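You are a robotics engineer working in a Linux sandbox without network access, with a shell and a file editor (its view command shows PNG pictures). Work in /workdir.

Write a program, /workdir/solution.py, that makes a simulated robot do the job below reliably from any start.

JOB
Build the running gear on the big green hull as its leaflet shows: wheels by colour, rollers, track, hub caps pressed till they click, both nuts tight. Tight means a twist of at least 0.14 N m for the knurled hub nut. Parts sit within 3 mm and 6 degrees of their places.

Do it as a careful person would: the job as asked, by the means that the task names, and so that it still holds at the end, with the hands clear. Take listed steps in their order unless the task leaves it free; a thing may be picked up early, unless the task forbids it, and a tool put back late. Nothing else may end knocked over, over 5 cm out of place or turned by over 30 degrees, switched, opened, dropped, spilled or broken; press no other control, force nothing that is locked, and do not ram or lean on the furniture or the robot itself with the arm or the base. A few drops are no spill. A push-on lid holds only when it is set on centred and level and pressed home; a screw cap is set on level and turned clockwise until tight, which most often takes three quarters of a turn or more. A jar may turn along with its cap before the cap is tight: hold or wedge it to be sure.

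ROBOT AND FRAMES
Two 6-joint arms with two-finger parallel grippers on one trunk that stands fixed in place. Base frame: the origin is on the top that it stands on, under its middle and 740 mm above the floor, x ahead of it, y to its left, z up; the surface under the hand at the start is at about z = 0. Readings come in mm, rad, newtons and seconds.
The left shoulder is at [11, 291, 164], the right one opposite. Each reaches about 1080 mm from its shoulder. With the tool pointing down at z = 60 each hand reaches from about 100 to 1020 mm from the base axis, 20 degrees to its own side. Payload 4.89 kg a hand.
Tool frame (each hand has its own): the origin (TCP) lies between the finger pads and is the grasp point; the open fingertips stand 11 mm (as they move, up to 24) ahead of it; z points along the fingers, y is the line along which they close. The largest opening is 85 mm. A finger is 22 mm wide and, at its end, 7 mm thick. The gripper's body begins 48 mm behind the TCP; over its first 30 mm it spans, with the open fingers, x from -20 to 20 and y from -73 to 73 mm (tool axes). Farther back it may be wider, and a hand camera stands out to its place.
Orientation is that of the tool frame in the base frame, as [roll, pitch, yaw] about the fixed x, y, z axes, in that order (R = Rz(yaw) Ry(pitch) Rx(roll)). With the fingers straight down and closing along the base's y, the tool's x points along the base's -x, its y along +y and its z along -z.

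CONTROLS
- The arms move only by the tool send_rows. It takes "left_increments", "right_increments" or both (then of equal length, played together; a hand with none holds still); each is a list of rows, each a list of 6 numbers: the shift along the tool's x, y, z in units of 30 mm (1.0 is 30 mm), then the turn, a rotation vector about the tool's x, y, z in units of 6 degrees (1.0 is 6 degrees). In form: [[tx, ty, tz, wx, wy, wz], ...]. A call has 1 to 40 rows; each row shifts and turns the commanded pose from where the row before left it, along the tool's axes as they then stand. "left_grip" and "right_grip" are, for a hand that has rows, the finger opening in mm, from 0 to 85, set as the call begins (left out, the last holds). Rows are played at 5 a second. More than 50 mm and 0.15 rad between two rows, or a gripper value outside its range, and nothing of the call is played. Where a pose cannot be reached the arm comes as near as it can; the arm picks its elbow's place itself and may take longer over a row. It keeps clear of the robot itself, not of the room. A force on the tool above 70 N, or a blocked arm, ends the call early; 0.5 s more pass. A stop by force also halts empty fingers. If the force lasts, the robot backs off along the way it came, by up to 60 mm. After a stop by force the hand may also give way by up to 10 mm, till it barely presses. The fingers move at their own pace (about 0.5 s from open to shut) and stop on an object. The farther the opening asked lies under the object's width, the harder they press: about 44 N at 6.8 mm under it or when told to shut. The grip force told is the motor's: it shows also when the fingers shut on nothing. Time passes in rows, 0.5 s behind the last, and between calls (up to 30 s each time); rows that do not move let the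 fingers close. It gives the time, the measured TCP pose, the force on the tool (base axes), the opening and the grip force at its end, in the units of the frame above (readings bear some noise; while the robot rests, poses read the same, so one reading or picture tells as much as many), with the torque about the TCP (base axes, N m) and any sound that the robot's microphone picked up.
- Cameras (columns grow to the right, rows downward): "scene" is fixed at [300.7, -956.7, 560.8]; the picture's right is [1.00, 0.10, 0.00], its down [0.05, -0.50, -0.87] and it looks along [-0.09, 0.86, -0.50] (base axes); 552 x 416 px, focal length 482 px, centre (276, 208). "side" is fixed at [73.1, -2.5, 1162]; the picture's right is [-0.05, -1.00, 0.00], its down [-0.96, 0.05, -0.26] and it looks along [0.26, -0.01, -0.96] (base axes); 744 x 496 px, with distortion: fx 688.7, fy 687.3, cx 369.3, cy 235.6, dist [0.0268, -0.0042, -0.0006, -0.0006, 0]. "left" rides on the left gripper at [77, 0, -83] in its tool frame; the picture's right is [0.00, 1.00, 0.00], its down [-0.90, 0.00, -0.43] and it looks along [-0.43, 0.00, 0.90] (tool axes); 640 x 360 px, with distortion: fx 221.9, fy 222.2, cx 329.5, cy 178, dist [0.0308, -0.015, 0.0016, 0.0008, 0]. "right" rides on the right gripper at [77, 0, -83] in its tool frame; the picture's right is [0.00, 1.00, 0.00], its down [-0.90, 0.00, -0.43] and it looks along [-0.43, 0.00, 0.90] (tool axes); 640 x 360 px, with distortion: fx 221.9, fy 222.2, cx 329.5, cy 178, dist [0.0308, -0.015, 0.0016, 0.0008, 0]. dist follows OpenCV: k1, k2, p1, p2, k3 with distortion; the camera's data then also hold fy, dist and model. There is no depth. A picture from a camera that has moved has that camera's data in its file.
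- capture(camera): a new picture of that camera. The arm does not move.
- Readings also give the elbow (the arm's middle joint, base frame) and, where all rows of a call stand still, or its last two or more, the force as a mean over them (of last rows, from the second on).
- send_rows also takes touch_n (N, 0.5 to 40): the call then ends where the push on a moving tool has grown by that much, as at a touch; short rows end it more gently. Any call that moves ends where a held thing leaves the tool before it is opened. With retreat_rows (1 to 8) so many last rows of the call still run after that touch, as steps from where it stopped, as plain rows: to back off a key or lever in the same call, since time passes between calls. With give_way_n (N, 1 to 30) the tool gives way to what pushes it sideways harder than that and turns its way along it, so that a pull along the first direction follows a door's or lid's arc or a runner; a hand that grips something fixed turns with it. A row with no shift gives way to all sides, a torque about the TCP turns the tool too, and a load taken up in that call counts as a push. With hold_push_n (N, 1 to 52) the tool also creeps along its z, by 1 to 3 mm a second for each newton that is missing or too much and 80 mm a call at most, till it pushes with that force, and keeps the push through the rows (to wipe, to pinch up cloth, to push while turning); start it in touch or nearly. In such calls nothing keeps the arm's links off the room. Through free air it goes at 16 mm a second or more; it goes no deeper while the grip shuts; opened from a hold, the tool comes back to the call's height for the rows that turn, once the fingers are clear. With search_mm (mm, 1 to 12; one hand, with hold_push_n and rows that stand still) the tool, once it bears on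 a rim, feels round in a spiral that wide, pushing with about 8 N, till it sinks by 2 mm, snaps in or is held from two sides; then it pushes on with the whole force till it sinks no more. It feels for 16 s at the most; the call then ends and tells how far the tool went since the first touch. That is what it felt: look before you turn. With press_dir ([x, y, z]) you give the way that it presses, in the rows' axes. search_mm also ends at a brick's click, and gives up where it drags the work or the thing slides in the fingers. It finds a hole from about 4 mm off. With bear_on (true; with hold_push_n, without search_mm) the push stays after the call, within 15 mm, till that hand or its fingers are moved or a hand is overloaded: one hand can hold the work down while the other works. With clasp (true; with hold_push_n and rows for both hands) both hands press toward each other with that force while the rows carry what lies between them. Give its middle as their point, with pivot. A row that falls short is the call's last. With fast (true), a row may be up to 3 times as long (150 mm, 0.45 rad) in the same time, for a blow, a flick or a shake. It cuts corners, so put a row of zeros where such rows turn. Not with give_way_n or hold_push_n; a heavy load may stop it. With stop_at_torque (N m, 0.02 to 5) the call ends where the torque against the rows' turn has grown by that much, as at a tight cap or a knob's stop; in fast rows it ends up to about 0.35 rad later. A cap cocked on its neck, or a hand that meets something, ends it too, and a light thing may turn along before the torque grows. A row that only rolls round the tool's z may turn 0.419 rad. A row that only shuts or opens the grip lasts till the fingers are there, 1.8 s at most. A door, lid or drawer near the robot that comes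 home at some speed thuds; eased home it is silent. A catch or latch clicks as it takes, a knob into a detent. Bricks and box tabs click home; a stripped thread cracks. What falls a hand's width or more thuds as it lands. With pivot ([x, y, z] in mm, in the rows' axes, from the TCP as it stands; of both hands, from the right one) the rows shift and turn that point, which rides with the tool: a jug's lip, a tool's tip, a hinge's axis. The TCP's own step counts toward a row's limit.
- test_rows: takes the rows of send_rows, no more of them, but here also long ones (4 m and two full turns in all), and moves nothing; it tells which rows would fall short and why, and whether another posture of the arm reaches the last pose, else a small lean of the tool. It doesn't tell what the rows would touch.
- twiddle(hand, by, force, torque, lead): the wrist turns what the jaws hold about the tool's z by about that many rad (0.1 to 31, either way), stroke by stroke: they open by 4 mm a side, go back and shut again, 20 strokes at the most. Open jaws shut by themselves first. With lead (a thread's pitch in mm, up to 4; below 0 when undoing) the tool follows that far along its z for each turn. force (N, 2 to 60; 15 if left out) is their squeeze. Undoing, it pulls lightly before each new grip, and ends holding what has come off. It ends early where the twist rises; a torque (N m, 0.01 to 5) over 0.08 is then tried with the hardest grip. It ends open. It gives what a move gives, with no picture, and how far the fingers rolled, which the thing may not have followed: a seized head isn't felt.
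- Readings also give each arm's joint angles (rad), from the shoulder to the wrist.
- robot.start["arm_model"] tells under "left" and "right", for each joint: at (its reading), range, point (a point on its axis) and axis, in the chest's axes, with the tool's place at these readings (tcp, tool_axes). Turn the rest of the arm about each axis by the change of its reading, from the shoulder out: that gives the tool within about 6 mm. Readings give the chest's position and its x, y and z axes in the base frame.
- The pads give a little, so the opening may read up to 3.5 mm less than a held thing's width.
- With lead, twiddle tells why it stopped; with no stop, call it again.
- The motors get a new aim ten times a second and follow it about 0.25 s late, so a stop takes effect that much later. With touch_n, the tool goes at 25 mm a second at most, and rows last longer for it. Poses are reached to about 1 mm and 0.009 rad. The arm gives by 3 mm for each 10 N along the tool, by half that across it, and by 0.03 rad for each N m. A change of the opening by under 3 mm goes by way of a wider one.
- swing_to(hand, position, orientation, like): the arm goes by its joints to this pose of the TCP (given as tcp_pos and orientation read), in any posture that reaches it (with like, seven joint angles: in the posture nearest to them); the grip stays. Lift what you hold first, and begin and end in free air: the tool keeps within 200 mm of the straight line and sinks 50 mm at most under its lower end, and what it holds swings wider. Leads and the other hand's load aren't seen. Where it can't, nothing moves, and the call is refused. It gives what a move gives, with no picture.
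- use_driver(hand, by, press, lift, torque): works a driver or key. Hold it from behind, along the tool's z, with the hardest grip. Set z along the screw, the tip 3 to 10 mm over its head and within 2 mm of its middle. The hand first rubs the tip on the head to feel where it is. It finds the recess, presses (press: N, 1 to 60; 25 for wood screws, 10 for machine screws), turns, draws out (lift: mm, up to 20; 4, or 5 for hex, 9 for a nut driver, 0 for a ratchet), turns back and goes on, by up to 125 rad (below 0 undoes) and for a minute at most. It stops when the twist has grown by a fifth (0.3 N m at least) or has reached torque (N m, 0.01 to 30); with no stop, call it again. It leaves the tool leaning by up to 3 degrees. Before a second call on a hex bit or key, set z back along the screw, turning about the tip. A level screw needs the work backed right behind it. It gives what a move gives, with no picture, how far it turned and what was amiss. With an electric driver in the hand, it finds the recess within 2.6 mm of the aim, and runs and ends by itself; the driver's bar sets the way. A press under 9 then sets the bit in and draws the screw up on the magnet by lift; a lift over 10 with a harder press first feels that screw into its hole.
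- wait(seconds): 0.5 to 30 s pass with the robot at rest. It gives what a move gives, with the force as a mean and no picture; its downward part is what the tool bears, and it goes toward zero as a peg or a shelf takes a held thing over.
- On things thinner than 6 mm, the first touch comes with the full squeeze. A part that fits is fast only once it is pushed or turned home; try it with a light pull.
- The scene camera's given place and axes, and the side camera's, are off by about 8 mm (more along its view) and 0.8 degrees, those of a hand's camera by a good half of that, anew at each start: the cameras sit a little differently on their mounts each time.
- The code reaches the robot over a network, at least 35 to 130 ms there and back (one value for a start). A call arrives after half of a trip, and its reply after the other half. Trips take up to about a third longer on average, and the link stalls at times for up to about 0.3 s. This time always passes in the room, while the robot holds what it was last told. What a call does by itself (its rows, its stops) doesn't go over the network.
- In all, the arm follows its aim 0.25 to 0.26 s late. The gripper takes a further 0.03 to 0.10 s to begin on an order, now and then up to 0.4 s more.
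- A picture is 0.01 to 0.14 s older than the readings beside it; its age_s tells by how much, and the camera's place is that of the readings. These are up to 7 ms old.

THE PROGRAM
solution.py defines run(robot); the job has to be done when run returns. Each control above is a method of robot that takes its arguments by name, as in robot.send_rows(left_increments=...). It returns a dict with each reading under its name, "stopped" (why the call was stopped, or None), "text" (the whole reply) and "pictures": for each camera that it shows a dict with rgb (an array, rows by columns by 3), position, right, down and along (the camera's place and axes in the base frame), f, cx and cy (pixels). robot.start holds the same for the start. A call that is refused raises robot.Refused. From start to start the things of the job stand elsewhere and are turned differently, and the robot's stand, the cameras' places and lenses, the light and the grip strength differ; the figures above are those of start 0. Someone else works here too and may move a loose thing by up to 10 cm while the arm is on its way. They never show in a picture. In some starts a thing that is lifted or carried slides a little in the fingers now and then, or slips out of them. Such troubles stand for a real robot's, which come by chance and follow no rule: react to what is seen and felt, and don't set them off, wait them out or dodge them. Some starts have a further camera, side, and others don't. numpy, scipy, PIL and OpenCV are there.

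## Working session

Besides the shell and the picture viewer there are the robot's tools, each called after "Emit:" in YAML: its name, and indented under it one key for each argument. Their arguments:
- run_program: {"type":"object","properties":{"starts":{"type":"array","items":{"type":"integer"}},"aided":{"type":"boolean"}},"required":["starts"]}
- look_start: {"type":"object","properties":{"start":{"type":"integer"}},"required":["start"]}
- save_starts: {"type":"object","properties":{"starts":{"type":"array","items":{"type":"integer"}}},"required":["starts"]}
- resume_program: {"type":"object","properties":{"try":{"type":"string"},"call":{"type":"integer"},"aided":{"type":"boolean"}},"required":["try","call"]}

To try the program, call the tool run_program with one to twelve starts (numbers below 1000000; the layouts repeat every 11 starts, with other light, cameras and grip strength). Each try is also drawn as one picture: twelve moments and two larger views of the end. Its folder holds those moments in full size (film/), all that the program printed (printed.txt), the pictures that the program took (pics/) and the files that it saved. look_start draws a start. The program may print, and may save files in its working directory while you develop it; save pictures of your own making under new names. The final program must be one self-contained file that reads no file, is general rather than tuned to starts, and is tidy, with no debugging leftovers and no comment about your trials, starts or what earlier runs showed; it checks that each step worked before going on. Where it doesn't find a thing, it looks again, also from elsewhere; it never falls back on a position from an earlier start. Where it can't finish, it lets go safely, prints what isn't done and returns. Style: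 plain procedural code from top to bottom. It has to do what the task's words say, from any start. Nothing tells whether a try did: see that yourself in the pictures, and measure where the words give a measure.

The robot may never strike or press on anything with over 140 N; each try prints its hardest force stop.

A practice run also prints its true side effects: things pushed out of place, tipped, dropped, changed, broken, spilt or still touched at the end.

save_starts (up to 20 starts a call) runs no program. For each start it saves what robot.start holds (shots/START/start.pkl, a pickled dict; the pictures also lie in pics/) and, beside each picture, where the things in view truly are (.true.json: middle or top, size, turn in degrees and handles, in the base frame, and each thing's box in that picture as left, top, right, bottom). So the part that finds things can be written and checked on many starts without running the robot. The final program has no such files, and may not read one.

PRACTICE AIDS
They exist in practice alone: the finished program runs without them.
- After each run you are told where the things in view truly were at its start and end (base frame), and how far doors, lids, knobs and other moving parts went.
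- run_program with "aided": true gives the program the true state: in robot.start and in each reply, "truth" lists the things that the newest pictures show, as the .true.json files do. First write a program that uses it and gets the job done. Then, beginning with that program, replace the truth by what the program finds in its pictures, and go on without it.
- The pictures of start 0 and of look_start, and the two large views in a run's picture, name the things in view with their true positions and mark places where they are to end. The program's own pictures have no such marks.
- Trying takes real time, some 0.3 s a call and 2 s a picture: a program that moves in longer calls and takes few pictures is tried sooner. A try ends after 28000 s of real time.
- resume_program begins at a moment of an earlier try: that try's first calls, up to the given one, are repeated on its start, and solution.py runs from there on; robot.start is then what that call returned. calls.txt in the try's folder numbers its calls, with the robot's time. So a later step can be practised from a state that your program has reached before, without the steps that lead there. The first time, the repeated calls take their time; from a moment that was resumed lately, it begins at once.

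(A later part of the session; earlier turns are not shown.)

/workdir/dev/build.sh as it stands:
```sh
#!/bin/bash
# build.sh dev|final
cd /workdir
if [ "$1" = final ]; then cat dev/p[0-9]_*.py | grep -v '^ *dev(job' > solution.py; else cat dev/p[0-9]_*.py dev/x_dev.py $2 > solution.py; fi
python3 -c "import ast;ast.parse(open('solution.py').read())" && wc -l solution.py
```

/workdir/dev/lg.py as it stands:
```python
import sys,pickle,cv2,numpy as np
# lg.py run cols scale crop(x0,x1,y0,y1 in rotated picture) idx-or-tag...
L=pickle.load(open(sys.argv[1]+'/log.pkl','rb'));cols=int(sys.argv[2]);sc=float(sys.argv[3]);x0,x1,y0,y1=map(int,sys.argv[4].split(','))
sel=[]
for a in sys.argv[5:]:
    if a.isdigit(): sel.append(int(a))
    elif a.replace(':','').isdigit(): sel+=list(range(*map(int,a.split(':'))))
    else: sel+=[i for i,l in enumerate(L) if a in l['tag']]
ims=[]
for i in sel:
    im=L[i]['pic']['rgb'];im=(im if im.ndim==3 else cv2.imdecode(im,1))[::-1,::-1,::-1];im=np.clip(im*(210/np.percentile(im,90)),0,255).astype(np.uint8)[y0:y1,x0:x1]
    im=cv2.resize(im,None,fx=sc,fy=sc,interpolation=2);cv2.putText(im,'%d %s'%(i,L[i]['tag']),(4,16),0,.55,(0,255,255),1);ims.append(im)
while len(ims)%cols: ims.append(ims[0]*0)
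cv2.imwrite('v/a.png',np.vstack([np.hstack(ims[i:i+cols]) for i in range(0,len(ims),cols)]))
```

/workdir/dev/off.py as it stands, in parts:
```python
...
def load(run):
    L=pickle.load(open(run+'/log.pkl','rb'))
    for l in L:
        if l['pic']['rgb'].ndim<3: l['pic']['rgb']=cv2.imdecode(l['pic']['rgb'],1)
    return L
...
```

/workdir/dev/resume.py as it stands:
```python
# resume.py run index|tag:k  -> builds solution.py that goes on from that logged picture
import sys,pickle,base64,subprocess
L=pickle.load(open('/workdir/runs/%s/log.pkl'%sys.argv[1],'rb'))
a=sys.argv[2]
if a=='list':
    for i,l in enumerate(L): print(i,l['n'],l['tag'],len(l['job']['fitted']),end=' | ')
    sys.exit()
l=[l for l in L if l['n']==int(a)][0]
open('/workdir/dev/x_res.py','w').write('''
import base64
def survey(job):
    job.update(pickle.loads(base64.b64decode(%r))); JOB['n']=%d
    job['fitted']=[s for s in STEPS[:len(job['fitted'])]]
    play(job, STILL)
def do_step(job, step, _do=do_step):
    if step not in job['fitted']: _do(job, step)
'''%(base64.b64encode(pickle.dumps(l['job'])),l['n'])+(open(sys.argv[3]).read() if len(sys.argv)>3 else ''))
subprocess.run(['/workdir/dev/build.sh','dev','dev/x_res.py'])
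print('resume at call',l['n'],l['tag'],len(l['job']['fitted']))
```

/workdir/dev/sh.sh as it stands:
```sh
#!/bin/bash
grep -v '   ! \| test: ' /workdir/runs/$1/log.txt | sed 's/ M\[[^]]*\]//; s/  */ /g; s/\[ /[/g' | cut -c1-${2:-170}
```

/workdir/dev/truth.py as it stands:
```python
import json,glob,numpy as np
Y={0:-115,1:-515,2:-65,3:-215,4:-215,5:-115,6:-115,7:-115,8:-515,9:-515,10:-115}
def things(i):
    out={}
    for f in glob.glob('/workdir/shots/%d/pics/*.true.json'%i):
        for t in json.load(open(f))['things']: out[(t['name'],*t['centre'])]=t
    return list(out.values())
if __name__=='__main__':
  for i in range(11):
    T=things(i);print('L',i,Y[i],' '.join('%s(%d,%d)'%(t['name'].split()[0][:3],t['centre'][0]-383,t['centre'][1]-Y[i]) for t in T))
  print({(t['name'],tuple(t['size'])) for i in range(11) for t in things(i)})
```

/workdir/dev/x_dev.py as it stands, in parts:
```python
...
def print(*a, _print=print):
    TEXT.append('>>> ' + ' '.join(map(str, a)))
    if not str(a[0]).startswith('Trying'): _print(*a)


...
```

View /workdir/v/a.png

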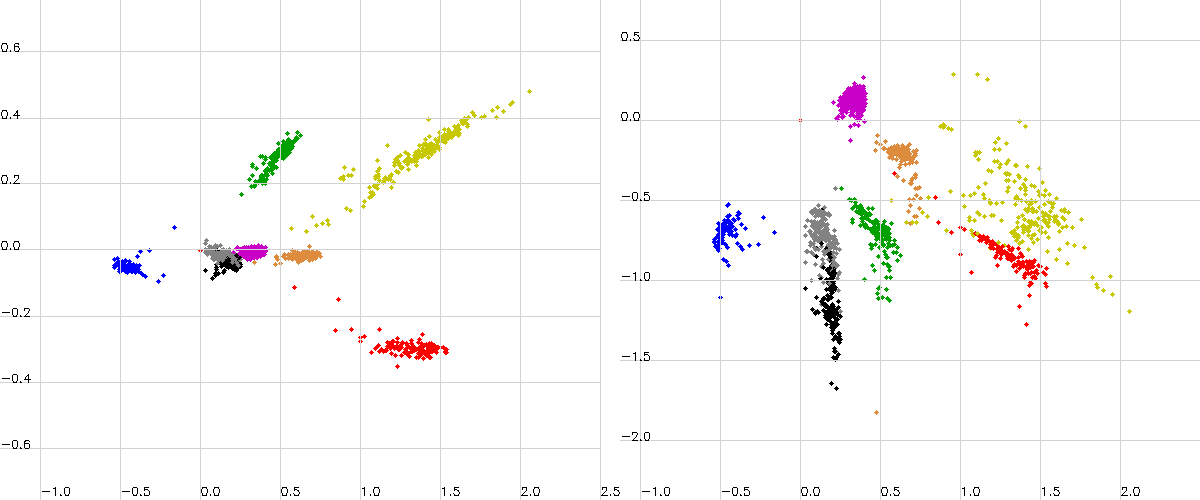

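```bash
cd /workdir && dev/sh.sh 012_start17 150 | grep ' 2 tan' | sed 's/F\[[^]]*\]//' | grep -v ' set ' | head -16; dev/sh.sh 012_start20 150 | grep ' 2 tan' | sed 's/F\[[^]]*\]//' | grep -v ' set ' | cut -c1-120 | head -8;  python3 dev/lg.py runs/012_start17 4 1.5 210,430,40,260 $(python3 dev/resume.py 012_start17 list | tr '|' '\n' | awk '$4==2 && $3!="confirm" {print $1}' | head -8)
```

```text
c111 t159 2 tan wheel shut  g34.1 kind=tan w at=[340.9 329.4] ch=[210. 0. 0. 0. 0.] room=12.53 len=60 hand=r 
c118 t167 2 tan wheel over  g34.1 dhull=[-0.2 -0.8 0.1] share=0.80 dheld=[0.5 -0.3 0.5 0. 0.1 -0. ] met=0.58 
c124 t176 2 tan wheel touch  g34.1 foot=156.27 
c125 t178 2 tan wheel push  g34.1 foot=156.27 
c126 t180 2 tan wheel down  g34.1 foot=156.07 
c129 t182 2 tan wheel over  g34.1 dhull=[0.2 0. -0. ] share=0.83 dheld=[1.3 -0.3 0.3 0. 0.1 -0. ] met=0.75 
c134 t188 2 tan wheel touch  g34.1 foot=183.00 
c135 t190 2 tan wheel push  g34.1 foot=182.90 
c136 t195 2 tan wheel search  g34.1 foot=155.80 
c137 t196 2 tan wheel down  g34.1 foot=155.80 
c140 t199 2 tan wheel over  g34.1 dhull=[-0.1 0.4 -0. ] share=0.80 dheld=[0.1 0.1 0.1 -0. 0. 0. ] met=0.73 
c143 t202 2 tan wheel touch  g34.1 foot=181.92 
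c144 t205 2 tan wheel push  g34.1 foot=163.92 
c145 t206 2 tan wheel down  g34.1 foot=155.52 
c147 t208 2 tan wheel trouble  g34.1 
c152 t215 2 tan wheel put  g34.1 foot=3.32 at=[183. -95. 0.] 
c108 t169 2 tan wheel shut  g34.2 kind=tan w at=[470.4 -92.4] ch=[20. 0. 0. 0. 0.] room=13.00 len=60 hand=r 
c113 t176 2 tan wheel over  g34.2 dhull=[-0.1 0.8 -0.6] share=0.22 dheld=[0.3 -0.1 -0.2 0. 0. 0. ] met=0.51 
c116 t180 2 tan wheel touch  g34.2 foot=184.35 
c117 t182 2 tan wheel push  g34.2 foot=183.95 
c118 t194 2 tan wheel search  g34.2 foot=156.55 
c119 t195 2 tan wheel down  g34.2 foot=156.45 
c122 t197 2 tan wheel over  g34.2 dhull=[-0.4 0.8 -0.5] share=0.26 dheld=[1.9 -0.3 -0.3 0. 0.1 -0. ] met=0.70 
c124 t200 2 tan wheel touch  g34.5 foot=183.51 
```

View /workdir/v/a.png

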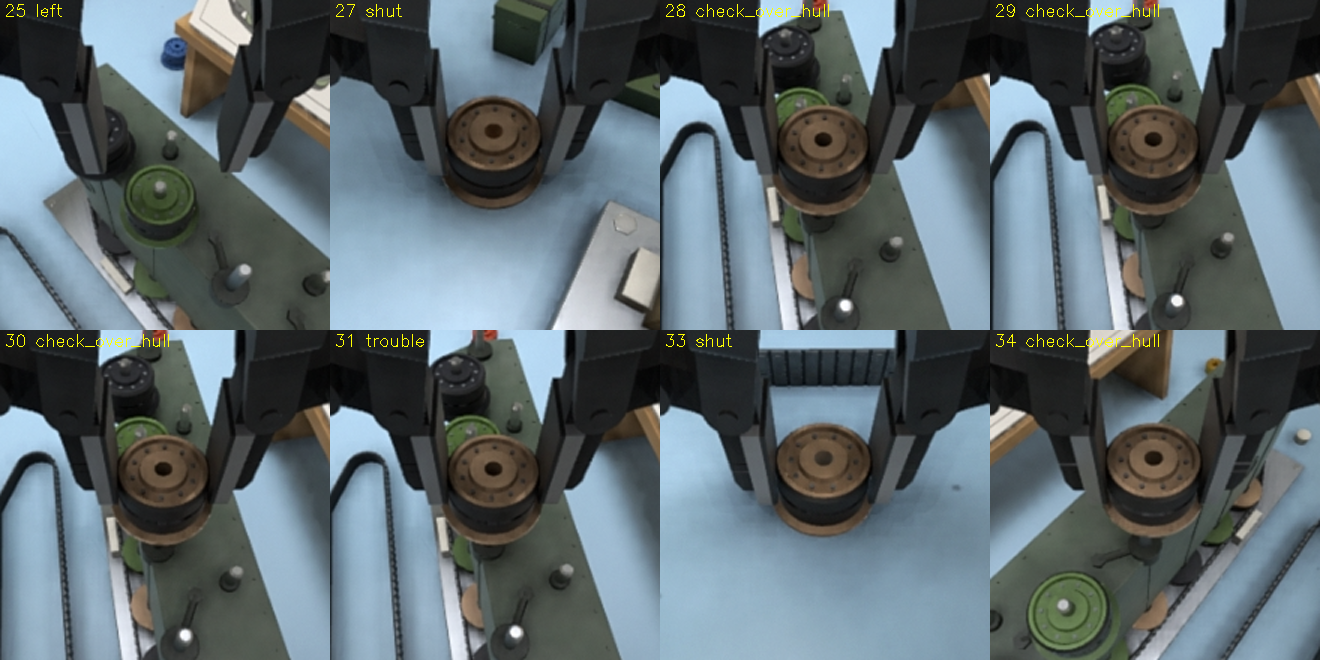

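```bash
cd /workdir; for s in 11 12 13 14 15 16 17 18 19 20 21; do echo "$s share $(grep -o 'share=[0-9.]*' runs/012_start$s/log.txt | cut -c9-9 | tr -d '\n') met $(grep -o 'met=[0-9.]*' runs/012_start$s/log.txt | cut -c7-7 | tr -d '\n') $(grep '^hull' runs/012_start$s/log.txt)"; done; python3 - <<'EOF'
exec(open('/workdir/dev/off.py').read())
for s in range(11,22):
    L=pickle.load(open('/workdir/runs/012_start%d/log.pkl'%s,'rb'));print(s,L[-1]['job']['mounts'],[l['job']['hull'] for l in L if l['tag']=='calibration_tour'][0],sum(l['tag']=='calibration_tour' for l in L))
EOF
```

```text
11 share 7877766966776666666 met 7786777579789990898 hull [ 382.4 -115.4    0.1] bench [ 383.1 -115.     0. ]
12 share 788878777777777776 met 677867667785566589 hull [ 383.  -515.     0.2] bench [ 383.1 -515.    -0. ]
13 share 2221245566776666666 met 7677694567789988868 hull [382.  -65.3  -0.1] bench [377.9 -65.3   0. ]
14 share 78777766676776666666 met 77776767887779869788 hull [ 382.8 -215.4    0.2] bench [ 382.4 -214.8   -0. ]
15 share 6777676666776666677 met 7787775787789989999 hull [ 381.9 -214.6    0. ] bench [ 383.4 -215.    -0. ]
16 share 7787776766776666666 met 6777686788879998769 hull [ 382.6 -115.6   -0.1] bench [ 383.2 -115.1    0. ]
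17 share 7888877875766666666666 met 7757777698786578787879 hull [ 382.4 -114.7   -0.2] bench [ 383. -115.    0.]
18 share 6767675655655555 met 6678666777788789 hull [ 383.3 -115.2    0. ] bench [ 383.5 -113.9   -0.1]
19 share 677777666666666666 met 676776574557656857 hull [ 382.2 -515.3   -0.2] bench [ 382.6 -515.2    0. ]
20 share 222223333367666566555654 met 575753446656675886567568 hull [ 383.8 -513.6    0.7] bench [ 387.8 -517.4   -0. ]
21 share 7777876866776666666 met 7687787578879989668 hull [ 382.7 -114.6    0. ] bench [ 383.1 -114.4   -0. ]
11 {'right': array([ 0.51, -0.81,  1.1 , -0.85, -0.63,  1.42])} [ 382.78 -114.36    0.04] 16
12 {'right': array([ 0.28, 11.21, 10.84, -1.18, -0.35, -1.8 ])} [ 381.59 -519.6     0.39] 16
13 {'right': array([ 3.5 , -0.05, -0.83, -8.78,  1.46,  4.77]), 'left': array([ 2.45,  2.71, -5.67, -1.86, -2.49,  7.58])} [376.78 -66.5    0.04] 26
14 {'right': array([-1.19, -6.27,  9.03,  0.72,  0.36, -1.33])} [ 382.73 -214.18    0.55] 16
15 {'right': array([-4.77, -6.03,  2.22, -1.75,  0.8 ,  3.86]), 'left': array([ 3.5 , -1.6 ,  3.78,  3.58, -0.21, -5.92])} [ 380.59 -214.19    0.11] 26
16 {'right': array([ 5.9 , -1.77,  4.86,  0.6 ,  0.61, -2.11])} [ 385.56 -115.72    0.29] 16
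17 {'right': array([ 2.97, -2.82,  5.72, -2.63,  4.99,  1.07])} [ 381.85 -119.57    0.36] 16
18 {'right': array([ 2.38, -3.27, -4.16, -2.56, -3.8 ,  2.09])} [ 382.33 -109.67   -0.23] 16
19 {'right': array([-6.08, -3.7 , -0.94,  1.43,  1.81, -3.64])} [ 381.35 -515.8    -0.14] 16
20 {'right': array([ 4.17,  7.57, 10.39,  3.97, -0.17,  0.8 ])} [ 389.19 -518.96    0.52] 16
21 {'right': array([-1.19, -1.79,  1.3 ,  0.98, -5.  , -1.84])} [ 383.54 -109.83    0.09] 16
```

```bash
cd /workdir && cat dev/build.sh && wc -l dev/p*.py dev/x_dev.py && cat dev/p1_head.py dev/p2_geo.py
```

```text
#!/bin/bash
# build.sh dev|final
cd /workdir
if [ "$1" = final ]; then cat dev/p[0-9]_*.py | grep -v '^ *dev(job' > solution.py; else cat dev/p[0-9]_*.py dev/x_dev.py $2 > solution.py; fi
python3 -c "import ast;ast.parse(open('solution.py').read())" && wc -l solution.py
   81 dev/p1_head.py
  230 dev/p2_geo.py
  444 dev/p3_vis.py
  155 dev/p4_move.py
  554 dev/p5_job.py
   78 dev/x_dev.py
 1542 total
"""Builds the running gear on the big green hull in the order of its leaflet.

Lengths are in mm and angles in degrees.  A pose is [x, y, z, yaw, pitch, roll] of the TCP in the base frame, with
all angles zero when the fingers point down.  The hull's frame lies on the table under the middle of its row of road
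axles, with y toward the idler.
"""
import cv2
import numpy as np
from scipy.optimize import least_squares
from scipy.spatial.transform import Rotation

# The kit.  Each shape is a stack of cylinders: (radius, bottom, top).
SHAPES = {'wheel': [(20.3, 0, 1.2), (17.2, 1.2, 17.5)], 'roller': [(8, 0, 19)], 'cap': [(8, 0, 10.5)],
          'nut': [(12, 0, 10)]}
# The rims that a camera sees of each shape: (radius, height, side); side 1 is the far half, -1 the near one, 0 both.
RIMS = {'wheel': [(20.3, .4, 0), (15.9, 18.5, 1), (3.3, 20, 0)], 'roller': [(8, 0, -1), (7.3, 19, 1), (5.5, 20, 0)],
        'cap': [(8, 0, -1), (8, 9.8, 1)], 'nut': [(11.9, 0, -1), (11.8, 9.8, 1), (3.6, 10, 0)],
        'axle': [(9.2, 148.5, -1), (9.1, 152, 1), (2.2, 179.7, 0)], 'pin': [(5, 148.5, -1), (5, 152, 1), (2.2, 165, 0)]}
SHAPE_OF = {'dark wheel': 'wheel', 'green wheel': 'wheel', 'tan wheel': 'wheel', 'idler': 'wheel',
            'drive wheel': 'wheel', 'roller': 'roller', 'cap': 'cap', 'nut': 'nut', 'track': 'track'}
WIDTH = {'wheel': 34.4, 'roller': 16, 'cap': 16, 'nut': 24, 'track': 66}
FINGERTIP_HEIGHT = {'wheel': 6, 'roller': 6, 'cap': 2.5, 'nut': 2.5, 'track': 5}
ROAD_AXLES = [(0, 51.2 * k) for k in (2.5, 1.5, .5, -.5, -1.5, -2.5)]
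END_AXLES = [(22, 173.5), (22, -173.5)]
ROLLER_PINS = [(31, 102), (31, 0), (31, -102)]
TRACK_MIDDLE = (11, 0)
TRACK_INSIDE, TRACK_OUTSIDE, TRACK_HEIGHT = 18.7, 20.5, 16.7
HULL_OUTLINE = np.array([[48.9, 185.8], [24, 187], [0, 177], [-5, 158], [-5, -150], [3, -172], [23, -187],
                         [48.9, -189.7]])
HULL_TOP, COLLAR_TOP, WHEEL_TOP, AXLE_TOP, PIN_TOP = 147, 152, 172, 180, 165

# The leaflet's steps: (part, place on the hull, height of the part's foot when it is home).
STEPS = ([(kind, axle, COLLAR_TOP) for kind, axle in zip(['dark wheel', 'green wheel', 'tan wheel'] * 2, ROAD_AXLES)]
         + [('idler', END_AXLES[0], COLLAR_TOP), ('drive wheel', END_AXLES[1], COLLAR_TOP)]
         + [('roller', pin, COLLAR_TOP) for pin in ROLLER_PINS]
         + [('track', TRACK_MIDDLE, COLLAR_TOP + 1.5)]
         + [('cap', axle, WHEEL_TOP + .3) for axle in ROAD_AXLES]
         + [('nut', axle, WHEEL_TOP + .3) for axle in END_AXLES])

# Solid blocks round the hull, in its frame: x, y and z ranges, and the backward lean (x per z).
HULL_BLOCKS = np.array([[-8, 49, -190, 187, 0, 150, 0], [-38, 80, -212, 212, 0, 7, 0], [-33, 49, -204, 204, 0, 30, 0],
                        [49, 62, -140, 140, 0, 65, 0]], float)
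BENCH_BLOCKS = np.array([
    [151, 362, -225, 225, 108, 122, 0], [155, 362, 198, 211, 0, 110, 0], [155, 362, -211, -198, 0, 110, 0],
    [83, 362, -211, 211, 120, 392, .58], [148, 362, 467, 900, 0, 310, .58], [-43, 110, 488, 900, 0, 8, 0],
    [-35, 102, 500, 880, 0, 75, 0], [-145, -90, 410, 900, 0, 45, 0], [-95, 362, -1400, -550, 0, 175, 0],
    [362, 900, -1400, 1400, 0, 2000, 0], [-900, 900, 1035, 1400, 0, 2000, 0]], float)
TABLE = np.array([[-430, -415], [358, 1035]], float)

# The robot.
ARM_FOOT = {'right': np.array([60., -420]), 'left': np.array([60., 420])}
OTHER = {'right': 'left', 'left': 'right'}
MIRROR = {'right': 1, 'left': -1}
CAMERA_POST = np.array([[-90, 70, -45, 45, 0, 110, 0], [-250, 30, -25, 25, 0, 1200, 0]], float)
DOWN = np.diag([-1., 1, -1])
CAMERA_PLACE = np.array([77., 0, -83])
CAMERA_AXES = Rotation.from_matrix([[0, -.9028, -.43], [1, 0, 0], [0, -.43, .9028]]).as_matrix()
STILL = [[0.] * 6]

# Where the camera looks from, counted from the hull.
CALIBRATION_POSES = [(30, 60, 270, -75, 0, 0), (40, 0, 280, -35, -10, 0), (40, 0, 270, 0, 0, 25), (70, 0, 330, 0, -25, 0),
                     (40, 0, 270, 0, 0, -25), (40, 0, 280, 35, -10, 0), (30, -60, 270, 75, 0, 0),
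                     (60, -135, 220, 0, 10, 0), (60, 0, 220, 0, 10, 0), (60, 135, 220, 0, 10, 0)]
TABLE_POSES = [(30, 250, 330, 0, -20, 0), (30, 320, 300, 0, 10, 0), (-100, 300, 300, 0, 10, 0), (-60, 0, 300, 0, 20, 0),
               (60, -300, 300, 0, 10, 0), (100, -280, 300, 0, -10, 0)]
MORE_TABLE_POSES = [(110, -120, 260, 90, 0, 0), (110, 120, 260, -90, 0, 0), (-150, -150, 220, 60, 20, 0),
                    (-150, 150, 220, 0, 20, 0), (100, 350, 220, 60, -10, 0), (150, -320, 220, 0, -10, 0)]

# Ways to grip, the easiest first: hand, pitches, rolls, opening beyond the part's width, room that is enough.
GRASP_STYLES = [('right', [0], [0], 18, 8), ('right', range(-20, 31, 10), [0], 14, 7), ('left', [0], [0], 18, 8),
                ('right', range(-40, 71, 10), [0, -12, 12, -24, 24], 11, 6),
                ('left', range(-40, 71, 10), [0, -12, 12, -24, 24], 11, 6)]
HOVER = 60
RELEASE = 8
NUT_YAW = 130


class Trouble(Exception):
    """A step did not go as it should."""


# ---------------------------------------------------------------- geometry

def unit(v):
    return v / np.maximum(np.linalg.norm(v, axis=-1, keepdims=True), 1e-9)


def wrap(degrees):
    return (degrees + 180) % 360 - 180


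def turn(axis, degrees):
    return Rotation.from_euler(axis, degrees, degrees=True).as_matrix()


def tool_axes(poses):
    return turn('ZYX', np.asarray(poses, float)[..., 3:6]) @ DOWN


def to_base(frame, points):
    """Points given in a frame (x, y, yaw) on the table, in the base frame."""
    points = np.array(points, float)
    points[..., :2] = points[..., :2] @ turn('z', frame[2])[:2, :2].T + frame[:2]
    return points


def to_frame(frame, points):
    points = np.array(points, float)
    points[..., :2] = (points[..., :2] - frame[:2]) @ turn('z', frame[2])[:2, :2]
    return points


def track_line(radius, spacing):
    """Points and directions along the track at this distance from the axles, about the track's middle."""
    corners = np.array([END_AXLES[1], END_AXLES[0], ROAD_AXLES[0], ROAD_AXLES[-1]]) - TRACK_MIDDLE
    angles = np.radians(np.arange(-1e-3, 360, 1.))
    normals = np.c_[np.cos(angles), np.sin(angles)]
    loop = corners[(normals @ corners.T).argmax(1)] + radius * normals
    length = np.r_[0, np.cumsum(np.linalg.norm(np.diff(loop, axis=0), axis=1))]
    at = np.arange(0, length[-1], spacing)
    points, ahead = (np.c_[np.interp(s, length, loop[:, 0]), np.interp(s, length, loop[:, 1]), 0 * s]
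                     for s in (at, at + .2))
    return points, unit(ahead - points)


def posts_of(thing):
    """A thing as upright cylinders: x, y, radius, bottom, top."""
    shape, (x, y, z) = SHAPE_OF[thing['kind']], thing['at']
    if shape == 'track':
        points = to_base(np.array([x, y, thing['yaw']]), track_line(TRACK_OUTSIDE, 5)[0])
        return [[px, py, 2, z, z + TRACK_HEIGHT] for px, py, _ in points]
    return [[x, y, radius, z + low, z + high] for radius, low, high in SHAPES[shape]]


def hull_posts(job):
    """The hull's pins and collars and what is fitted on them."""
    posts = []
    for places, collar, top in ((ROAD_AXLES + END_AXLES, 9, AXLE_TOP), (ROLLER_PINS, 5, PIN_TOP)):
        for x, y in to_base(job['hull'], places):
            posts += [[x, y, 2.5, COLLAR_TOP, top - .5], [x, y, collar, HULL_TOP, COLLAR_TOP]]
    for step in job['fitted']:
        posts += posts_of(at_home(job, step))
    return posts


def at_home(job, step):
    kind, place, height = step
    return dict(kind=kind, at=to_base(job['hull'], [*place, height]), yaw=job['hull'][2])


def block_distance(blocks, points):
    """Signed distance of points to the nearest of the blocks."""
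    x, y, z = (points[..., k, None] for k in range(3))
    x = x - blocks[:, 6] * z
    dx = np.maximum(blocks[:, 0] - x, x - blocks[:, 1]) / np.hypot(1, blocks[:, 6])
    dy = np.maximum(blocks[:, 2] - y, y - blocks[:, 3])
    dz = np.maximum(blocks[:, 4] - z, z - blocks[:, 5])
    outside = np.sqrt(np.maximum(dx, 0) ** 2 + np.maximum(dy, 0) ** 2 + np.maximum(dz, 0) ** 2)
    return (outside + np.minimum(np.maximum(np.maximum(dx, dy), dz), 0)).min(-1)


def furniture_distance(job, points):
    distance = block_distance(CAMERA_POST, points)
    if job['hull'] is not None:
        distance = np.minimum(distance, block_distance(HULL_BLOCKS, to_frame(job['hull'], points)))
        distance = np.minimum(distance, block_distance(BENCH_BLOCKS, to_frame(job['bench'], points)))
    return distance


def post_distance(posts, points):
    across = np.hypot(points[..., 0, None] - posts[:, 0], points[..., 1, None] - posts[:, 1]) - posts[:, 2]
    along = np.maximum(posts[:, 3] - points[..., 2, None], points[..., 2, None] - posts[:, 4])
    return (np.hypot(np.maximum(across, 0), np.maximum(along, 0)) + np.minimum(np.maximum(across, along), 0)).min(-1)


# ---------------------------------------------------------------- the robot's body

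def fingertip(gap):
    """How far the fingertips stand ahead of the TCP at this opening."""
    return np.sqrt(57.5 ** 2 - (gap / 2 - 5.5) ** 2) - 33


def gripper_balls(gap):
    """The gripper and its camera as balls in the tool frame: x, y, z, radius."""
    tip, half = fingertip(gap), gap / 2
    finger = [[x, half + 3.5, tip - back, 3.5] for x in (-8, 0, 8) for back in (3.5, 18, 33)]
    finger += [[x, half + 9.5, tip - back, 4] for x in (-5, 5) for back in (9, 20, 32)]
    for side in (-1, 1):
        finger += list(np.linspace([7 * side, half + 25, tip - 50, 8], [7 * side, 56 + gap / 12, -61 - .3 * gap, 8], 4))
        finger += list(np.linspace([11 * side, half + 8, tip - 44, 8], [11 * side, 13, -78, 8], 3))
    body = [[28 * np.cos(a), 28 * np.sin(a), -110, 10] for a in np.radians(np.arange(0, 360, 45))]
    body += [[0, 0, z, 39] for z in (-135, -165, -195)] + [[0, 0, -68, 19], [48, 0, -117, 8], [63, 0, -110, 8]]
    body += [[81 + x, y, -99 + z, 8] for x, z in ((9, -3), (3, 9), (-9, 3), (-3, -9)) for y in (-6, 6)]
    body += [[-46, y, z, 11] for y in (-9, 9) for z in (-92, -112)]
    return np.vstack([finger, np.array(finger) * [1, -1, 1, 1], body])


def arm_balls(hand, poses):
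    """For each pose: the balls of forearm and wrist, those of foot and upper arm, and the reserve of reach."""
    mirror = np.array([1, MIRROR[hand], 1])
    axes, up = tool_axes(poses) * mirror[:, None], np.array([0, 0, 1.])
    foot, along = np.r_[ARM_FOOT['right'], 0], axes[:, :, 2]
    wrist3 = poses[:, :3] * mirror - 242 * along
    out = wrist3 - foot
    radius = np.hypot(out[:, 0], out[:, 1])
    pan = np.arctan2(out[:, 1], out[:, 0]) - np.arcsin(134 / np.maximum(radius, 134))
    ahead, side = np.c_[np.cos(pan), np.sin(pan), 0 * pan], np.c_[-np.sin(pan), np.cos(pan), 0 * pan]
    link = unit(np.cross(along, side))
    wrist2 = wrist3 - 100 * link
    wrist1, root = wrist2 - 127 * side, foot + 164 * up
    far, high = ((wrist1 - root) * ahead).sum(1), wrist1[:, 2] - 164
    span = np.hypot(far, high)
    lift = np.arctan2(high, far) + np.arccos(np.clip((425 ** 2 - 392 ** 2 + span ** 2) / (850 * span), -1, 1))
    upper = 425 * (np.cos(lift)[:, None] * ahead + np.sin(lift)[:, None] * up)
    shoulder, elbow = root + 138 * side, root + upper + 7 * side
    nominal = np.degrees(pan) - poses[:, 3] * mirror[1]
    spin = np.degrees(np.arctan2((axes[:, :, 0] * np.cross(link, along)).sum(1), -(axes[:, :, 0] * link).sum(1)))
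    spin = nominal + wrap(spin - nominal)
    reserve = np.min([radius - 170, 800 - span, span - 150, 170 - abs(spin), 120 - abs(np.degrees(pan)),
                      72 - np.degrees(np.arcsin(abs((along * side).sum(1))))], axis=0)

    def chain(*rods):
        balls = [np.c_[(a + (b - a) * s) * mirror, np.full(len(poses), r)]
                 for a, b, r, count in rods for s in np.linspace(0, 1, count)]
        return np.stack(balls, 1)

    outer = chain((wrist3 - 28 * along, wrist3, 46, 2), (wrist2 - 28 * link, wrist3 - 40 * link, 46, 3),
                  (wrist1 - 32 * side, wrist2 - 45 * side, 51, 3), (wrist1, elbow, 45, 9))
    inner = chain((foot + 30 * up + 0 * side, foot + 90 * up + 0 * side, 85, 2), (root + 0 * side, shoulder + 15 * side, 64, 4),
                  (shoulder, shoulder + upper, 50, 9), (elbow, shoulder + upper + 15 * side, 62, 3))
    return outer, inner, reserve


def within_reach(points, others, reach):
    """Which points lie this near the box round the others."""
    low, high = others.min(0, initial=np.inf) - reach, others.max(0, initial=-np.inf) + reach
    return ((points > low) & (points < high)).all(-1)


def ball_distance(balls, others):
    """For each pose, the least distance between two sets of balls."""
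    a, b = balls[..., :3], others[..., :3]
    square = (a * a).sum(2)[:, :, None] + (b * b).sum(2)[:, None] - 2 * a @ b.transpose(0, 2, 1)
    return (np.sqrt(abs(square)) - balls[:, :, None, 3] - others[:, None, :, 3]).min((1, 2))


def placed(poses, balls):
    centres = poses[:, None, :3] + np.einsum('kij,nj->kni', tool_axes(poses), balls[:, :3])
    return np.concatenate([centres, np.broadcast_to(balls[:, 3:], centres.shape[:2] + (1,))], 2)


def read_pose(reading, hand):
    """The measured pose, its yaw counted on through the wrist's turn."""
    axes = turn('xyz', np.degrees(reading[hand + '_orientation']))
    yaw, pitch, roll = Rotation.from_matrix(axes @ DOWN).as_euler('ZYX', degrees=True)
    joints = np.degrees(reading[hand + '_joint angles'])
    by_joints = (joints[0] - joints[-1]) * MIRROR[hand]
    return np.r_[reading[hand + '_tcp_pos'], by_joints + wrap(yaw - by_joints), pitch, roll]


def rest_pose(job, hand):
    """Where an arm waits, turned away from the work."""
    if hand == 'right':
        return np.array([330, -720, 420, 0, 0, 0.])
    wall = job['bench'][1] + TABLE[1, 1] if job['hull'] is not None else 520
    return np.array([400, min(wall - 280, 640), 420, 0, 0, 0.])


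def load_balls(held):
    """A held thing as balls in the tool frame."""
    posts = np.array(posts_of(dict(kind=held['kind'], at=np.zeros(3), yaw=0)))
    posts = posts[::4] + [0, 0, 7, 0, 0] if held['kind'] == 'track' else posts[-1:]
    centres = np.c_[posts[:, :2], np.maximum(posts[:, 2], posts[:, 4] / 2)]
    return np.c_[(centres - held['pose'][:3]) @ tool_axes(held['pose']), posts[:, 2]]


def clearance(job, hand, poses, gap, aim=None, held=None):
    """The least room round the arm and what it holds at each pose; below zero where it collides or cannot reach."""
    poses = np.atleast_2d(np.array(poses, float))
    if len(poses) > 200:
        return np.concatenate([clearance(job, hand, half, gap, aim, held) for half in np.array_split(poses, 2)])
    outer, inner, reserve = arm_balls(hand, poses)
    room = np.where(reserve > 0, 99., reserve - 99)
    poses, outer, inner = poses[reserve > 0], outer[reserve > 0], inner[reserve > 0]
    if not len(poses):
        return room
    gripper = placed(poses, gripper_balls(gap))
    bulk = np.concatenate([gripper[:, gripper[0, :, 3] >= 8], outer], 1)
    least = (bulk[..., 2] - bulk[..., 3]).min(1)
    if held:
        gripper = np.concatenate([gripper, placed(poses, load_balls(held))], 1)
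    moving = np.concatenate([gripper, outer], 1)
    least = np.minimum(least, (furniture_distance(job, moving[..., :3]) - moving[..., 3]).min(1))
    least = np.minimum(least, ball_distance(moving[:, :-12], inner) - 10)
    other = read_pose(job['now'], OTHER[hand]) if hand == job['hand'] else rest_pose(job, OTHER[hand])
    other = np.concatenate([placed(other[None], gripper_balls(85)), *arm_balls(OTHER[hand], other[None])[:2]], 1)
    least = np.minimum(least, ball_distance(moving, other) - 20)
    loose = [post for thing in job['loose'] if thing is not aim for post in posts_of(thing)]
    loose += [np.subtract(post, [0, 0, 4, 0, 4]) for post in (posts_of(aim) if aim else []) if post[4] - post[3] > 5]
    for posts in (loose, hull_posts(job) if job['hull'] is not None else []):
        posts = np.reshape(posts, (-1, 5))
        low = gripper[..., 2] - gripper[..., 3] < posts[:, 4].max(initial=-99) + 30
        posts = posts[within_reach(posts[:, :2], gripper[low][:, :2], 70)]
        if len(posts):
            apart = np.full(low.shape, 99.)
            apart[low] = post_distance(posts, gripper[low][:, :3]) - gripper[low][:, 3]
            least = np.minimum(least, apart.min(1))
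    room[reserve > 0] = np.minimum(least, 99)
    return room
```

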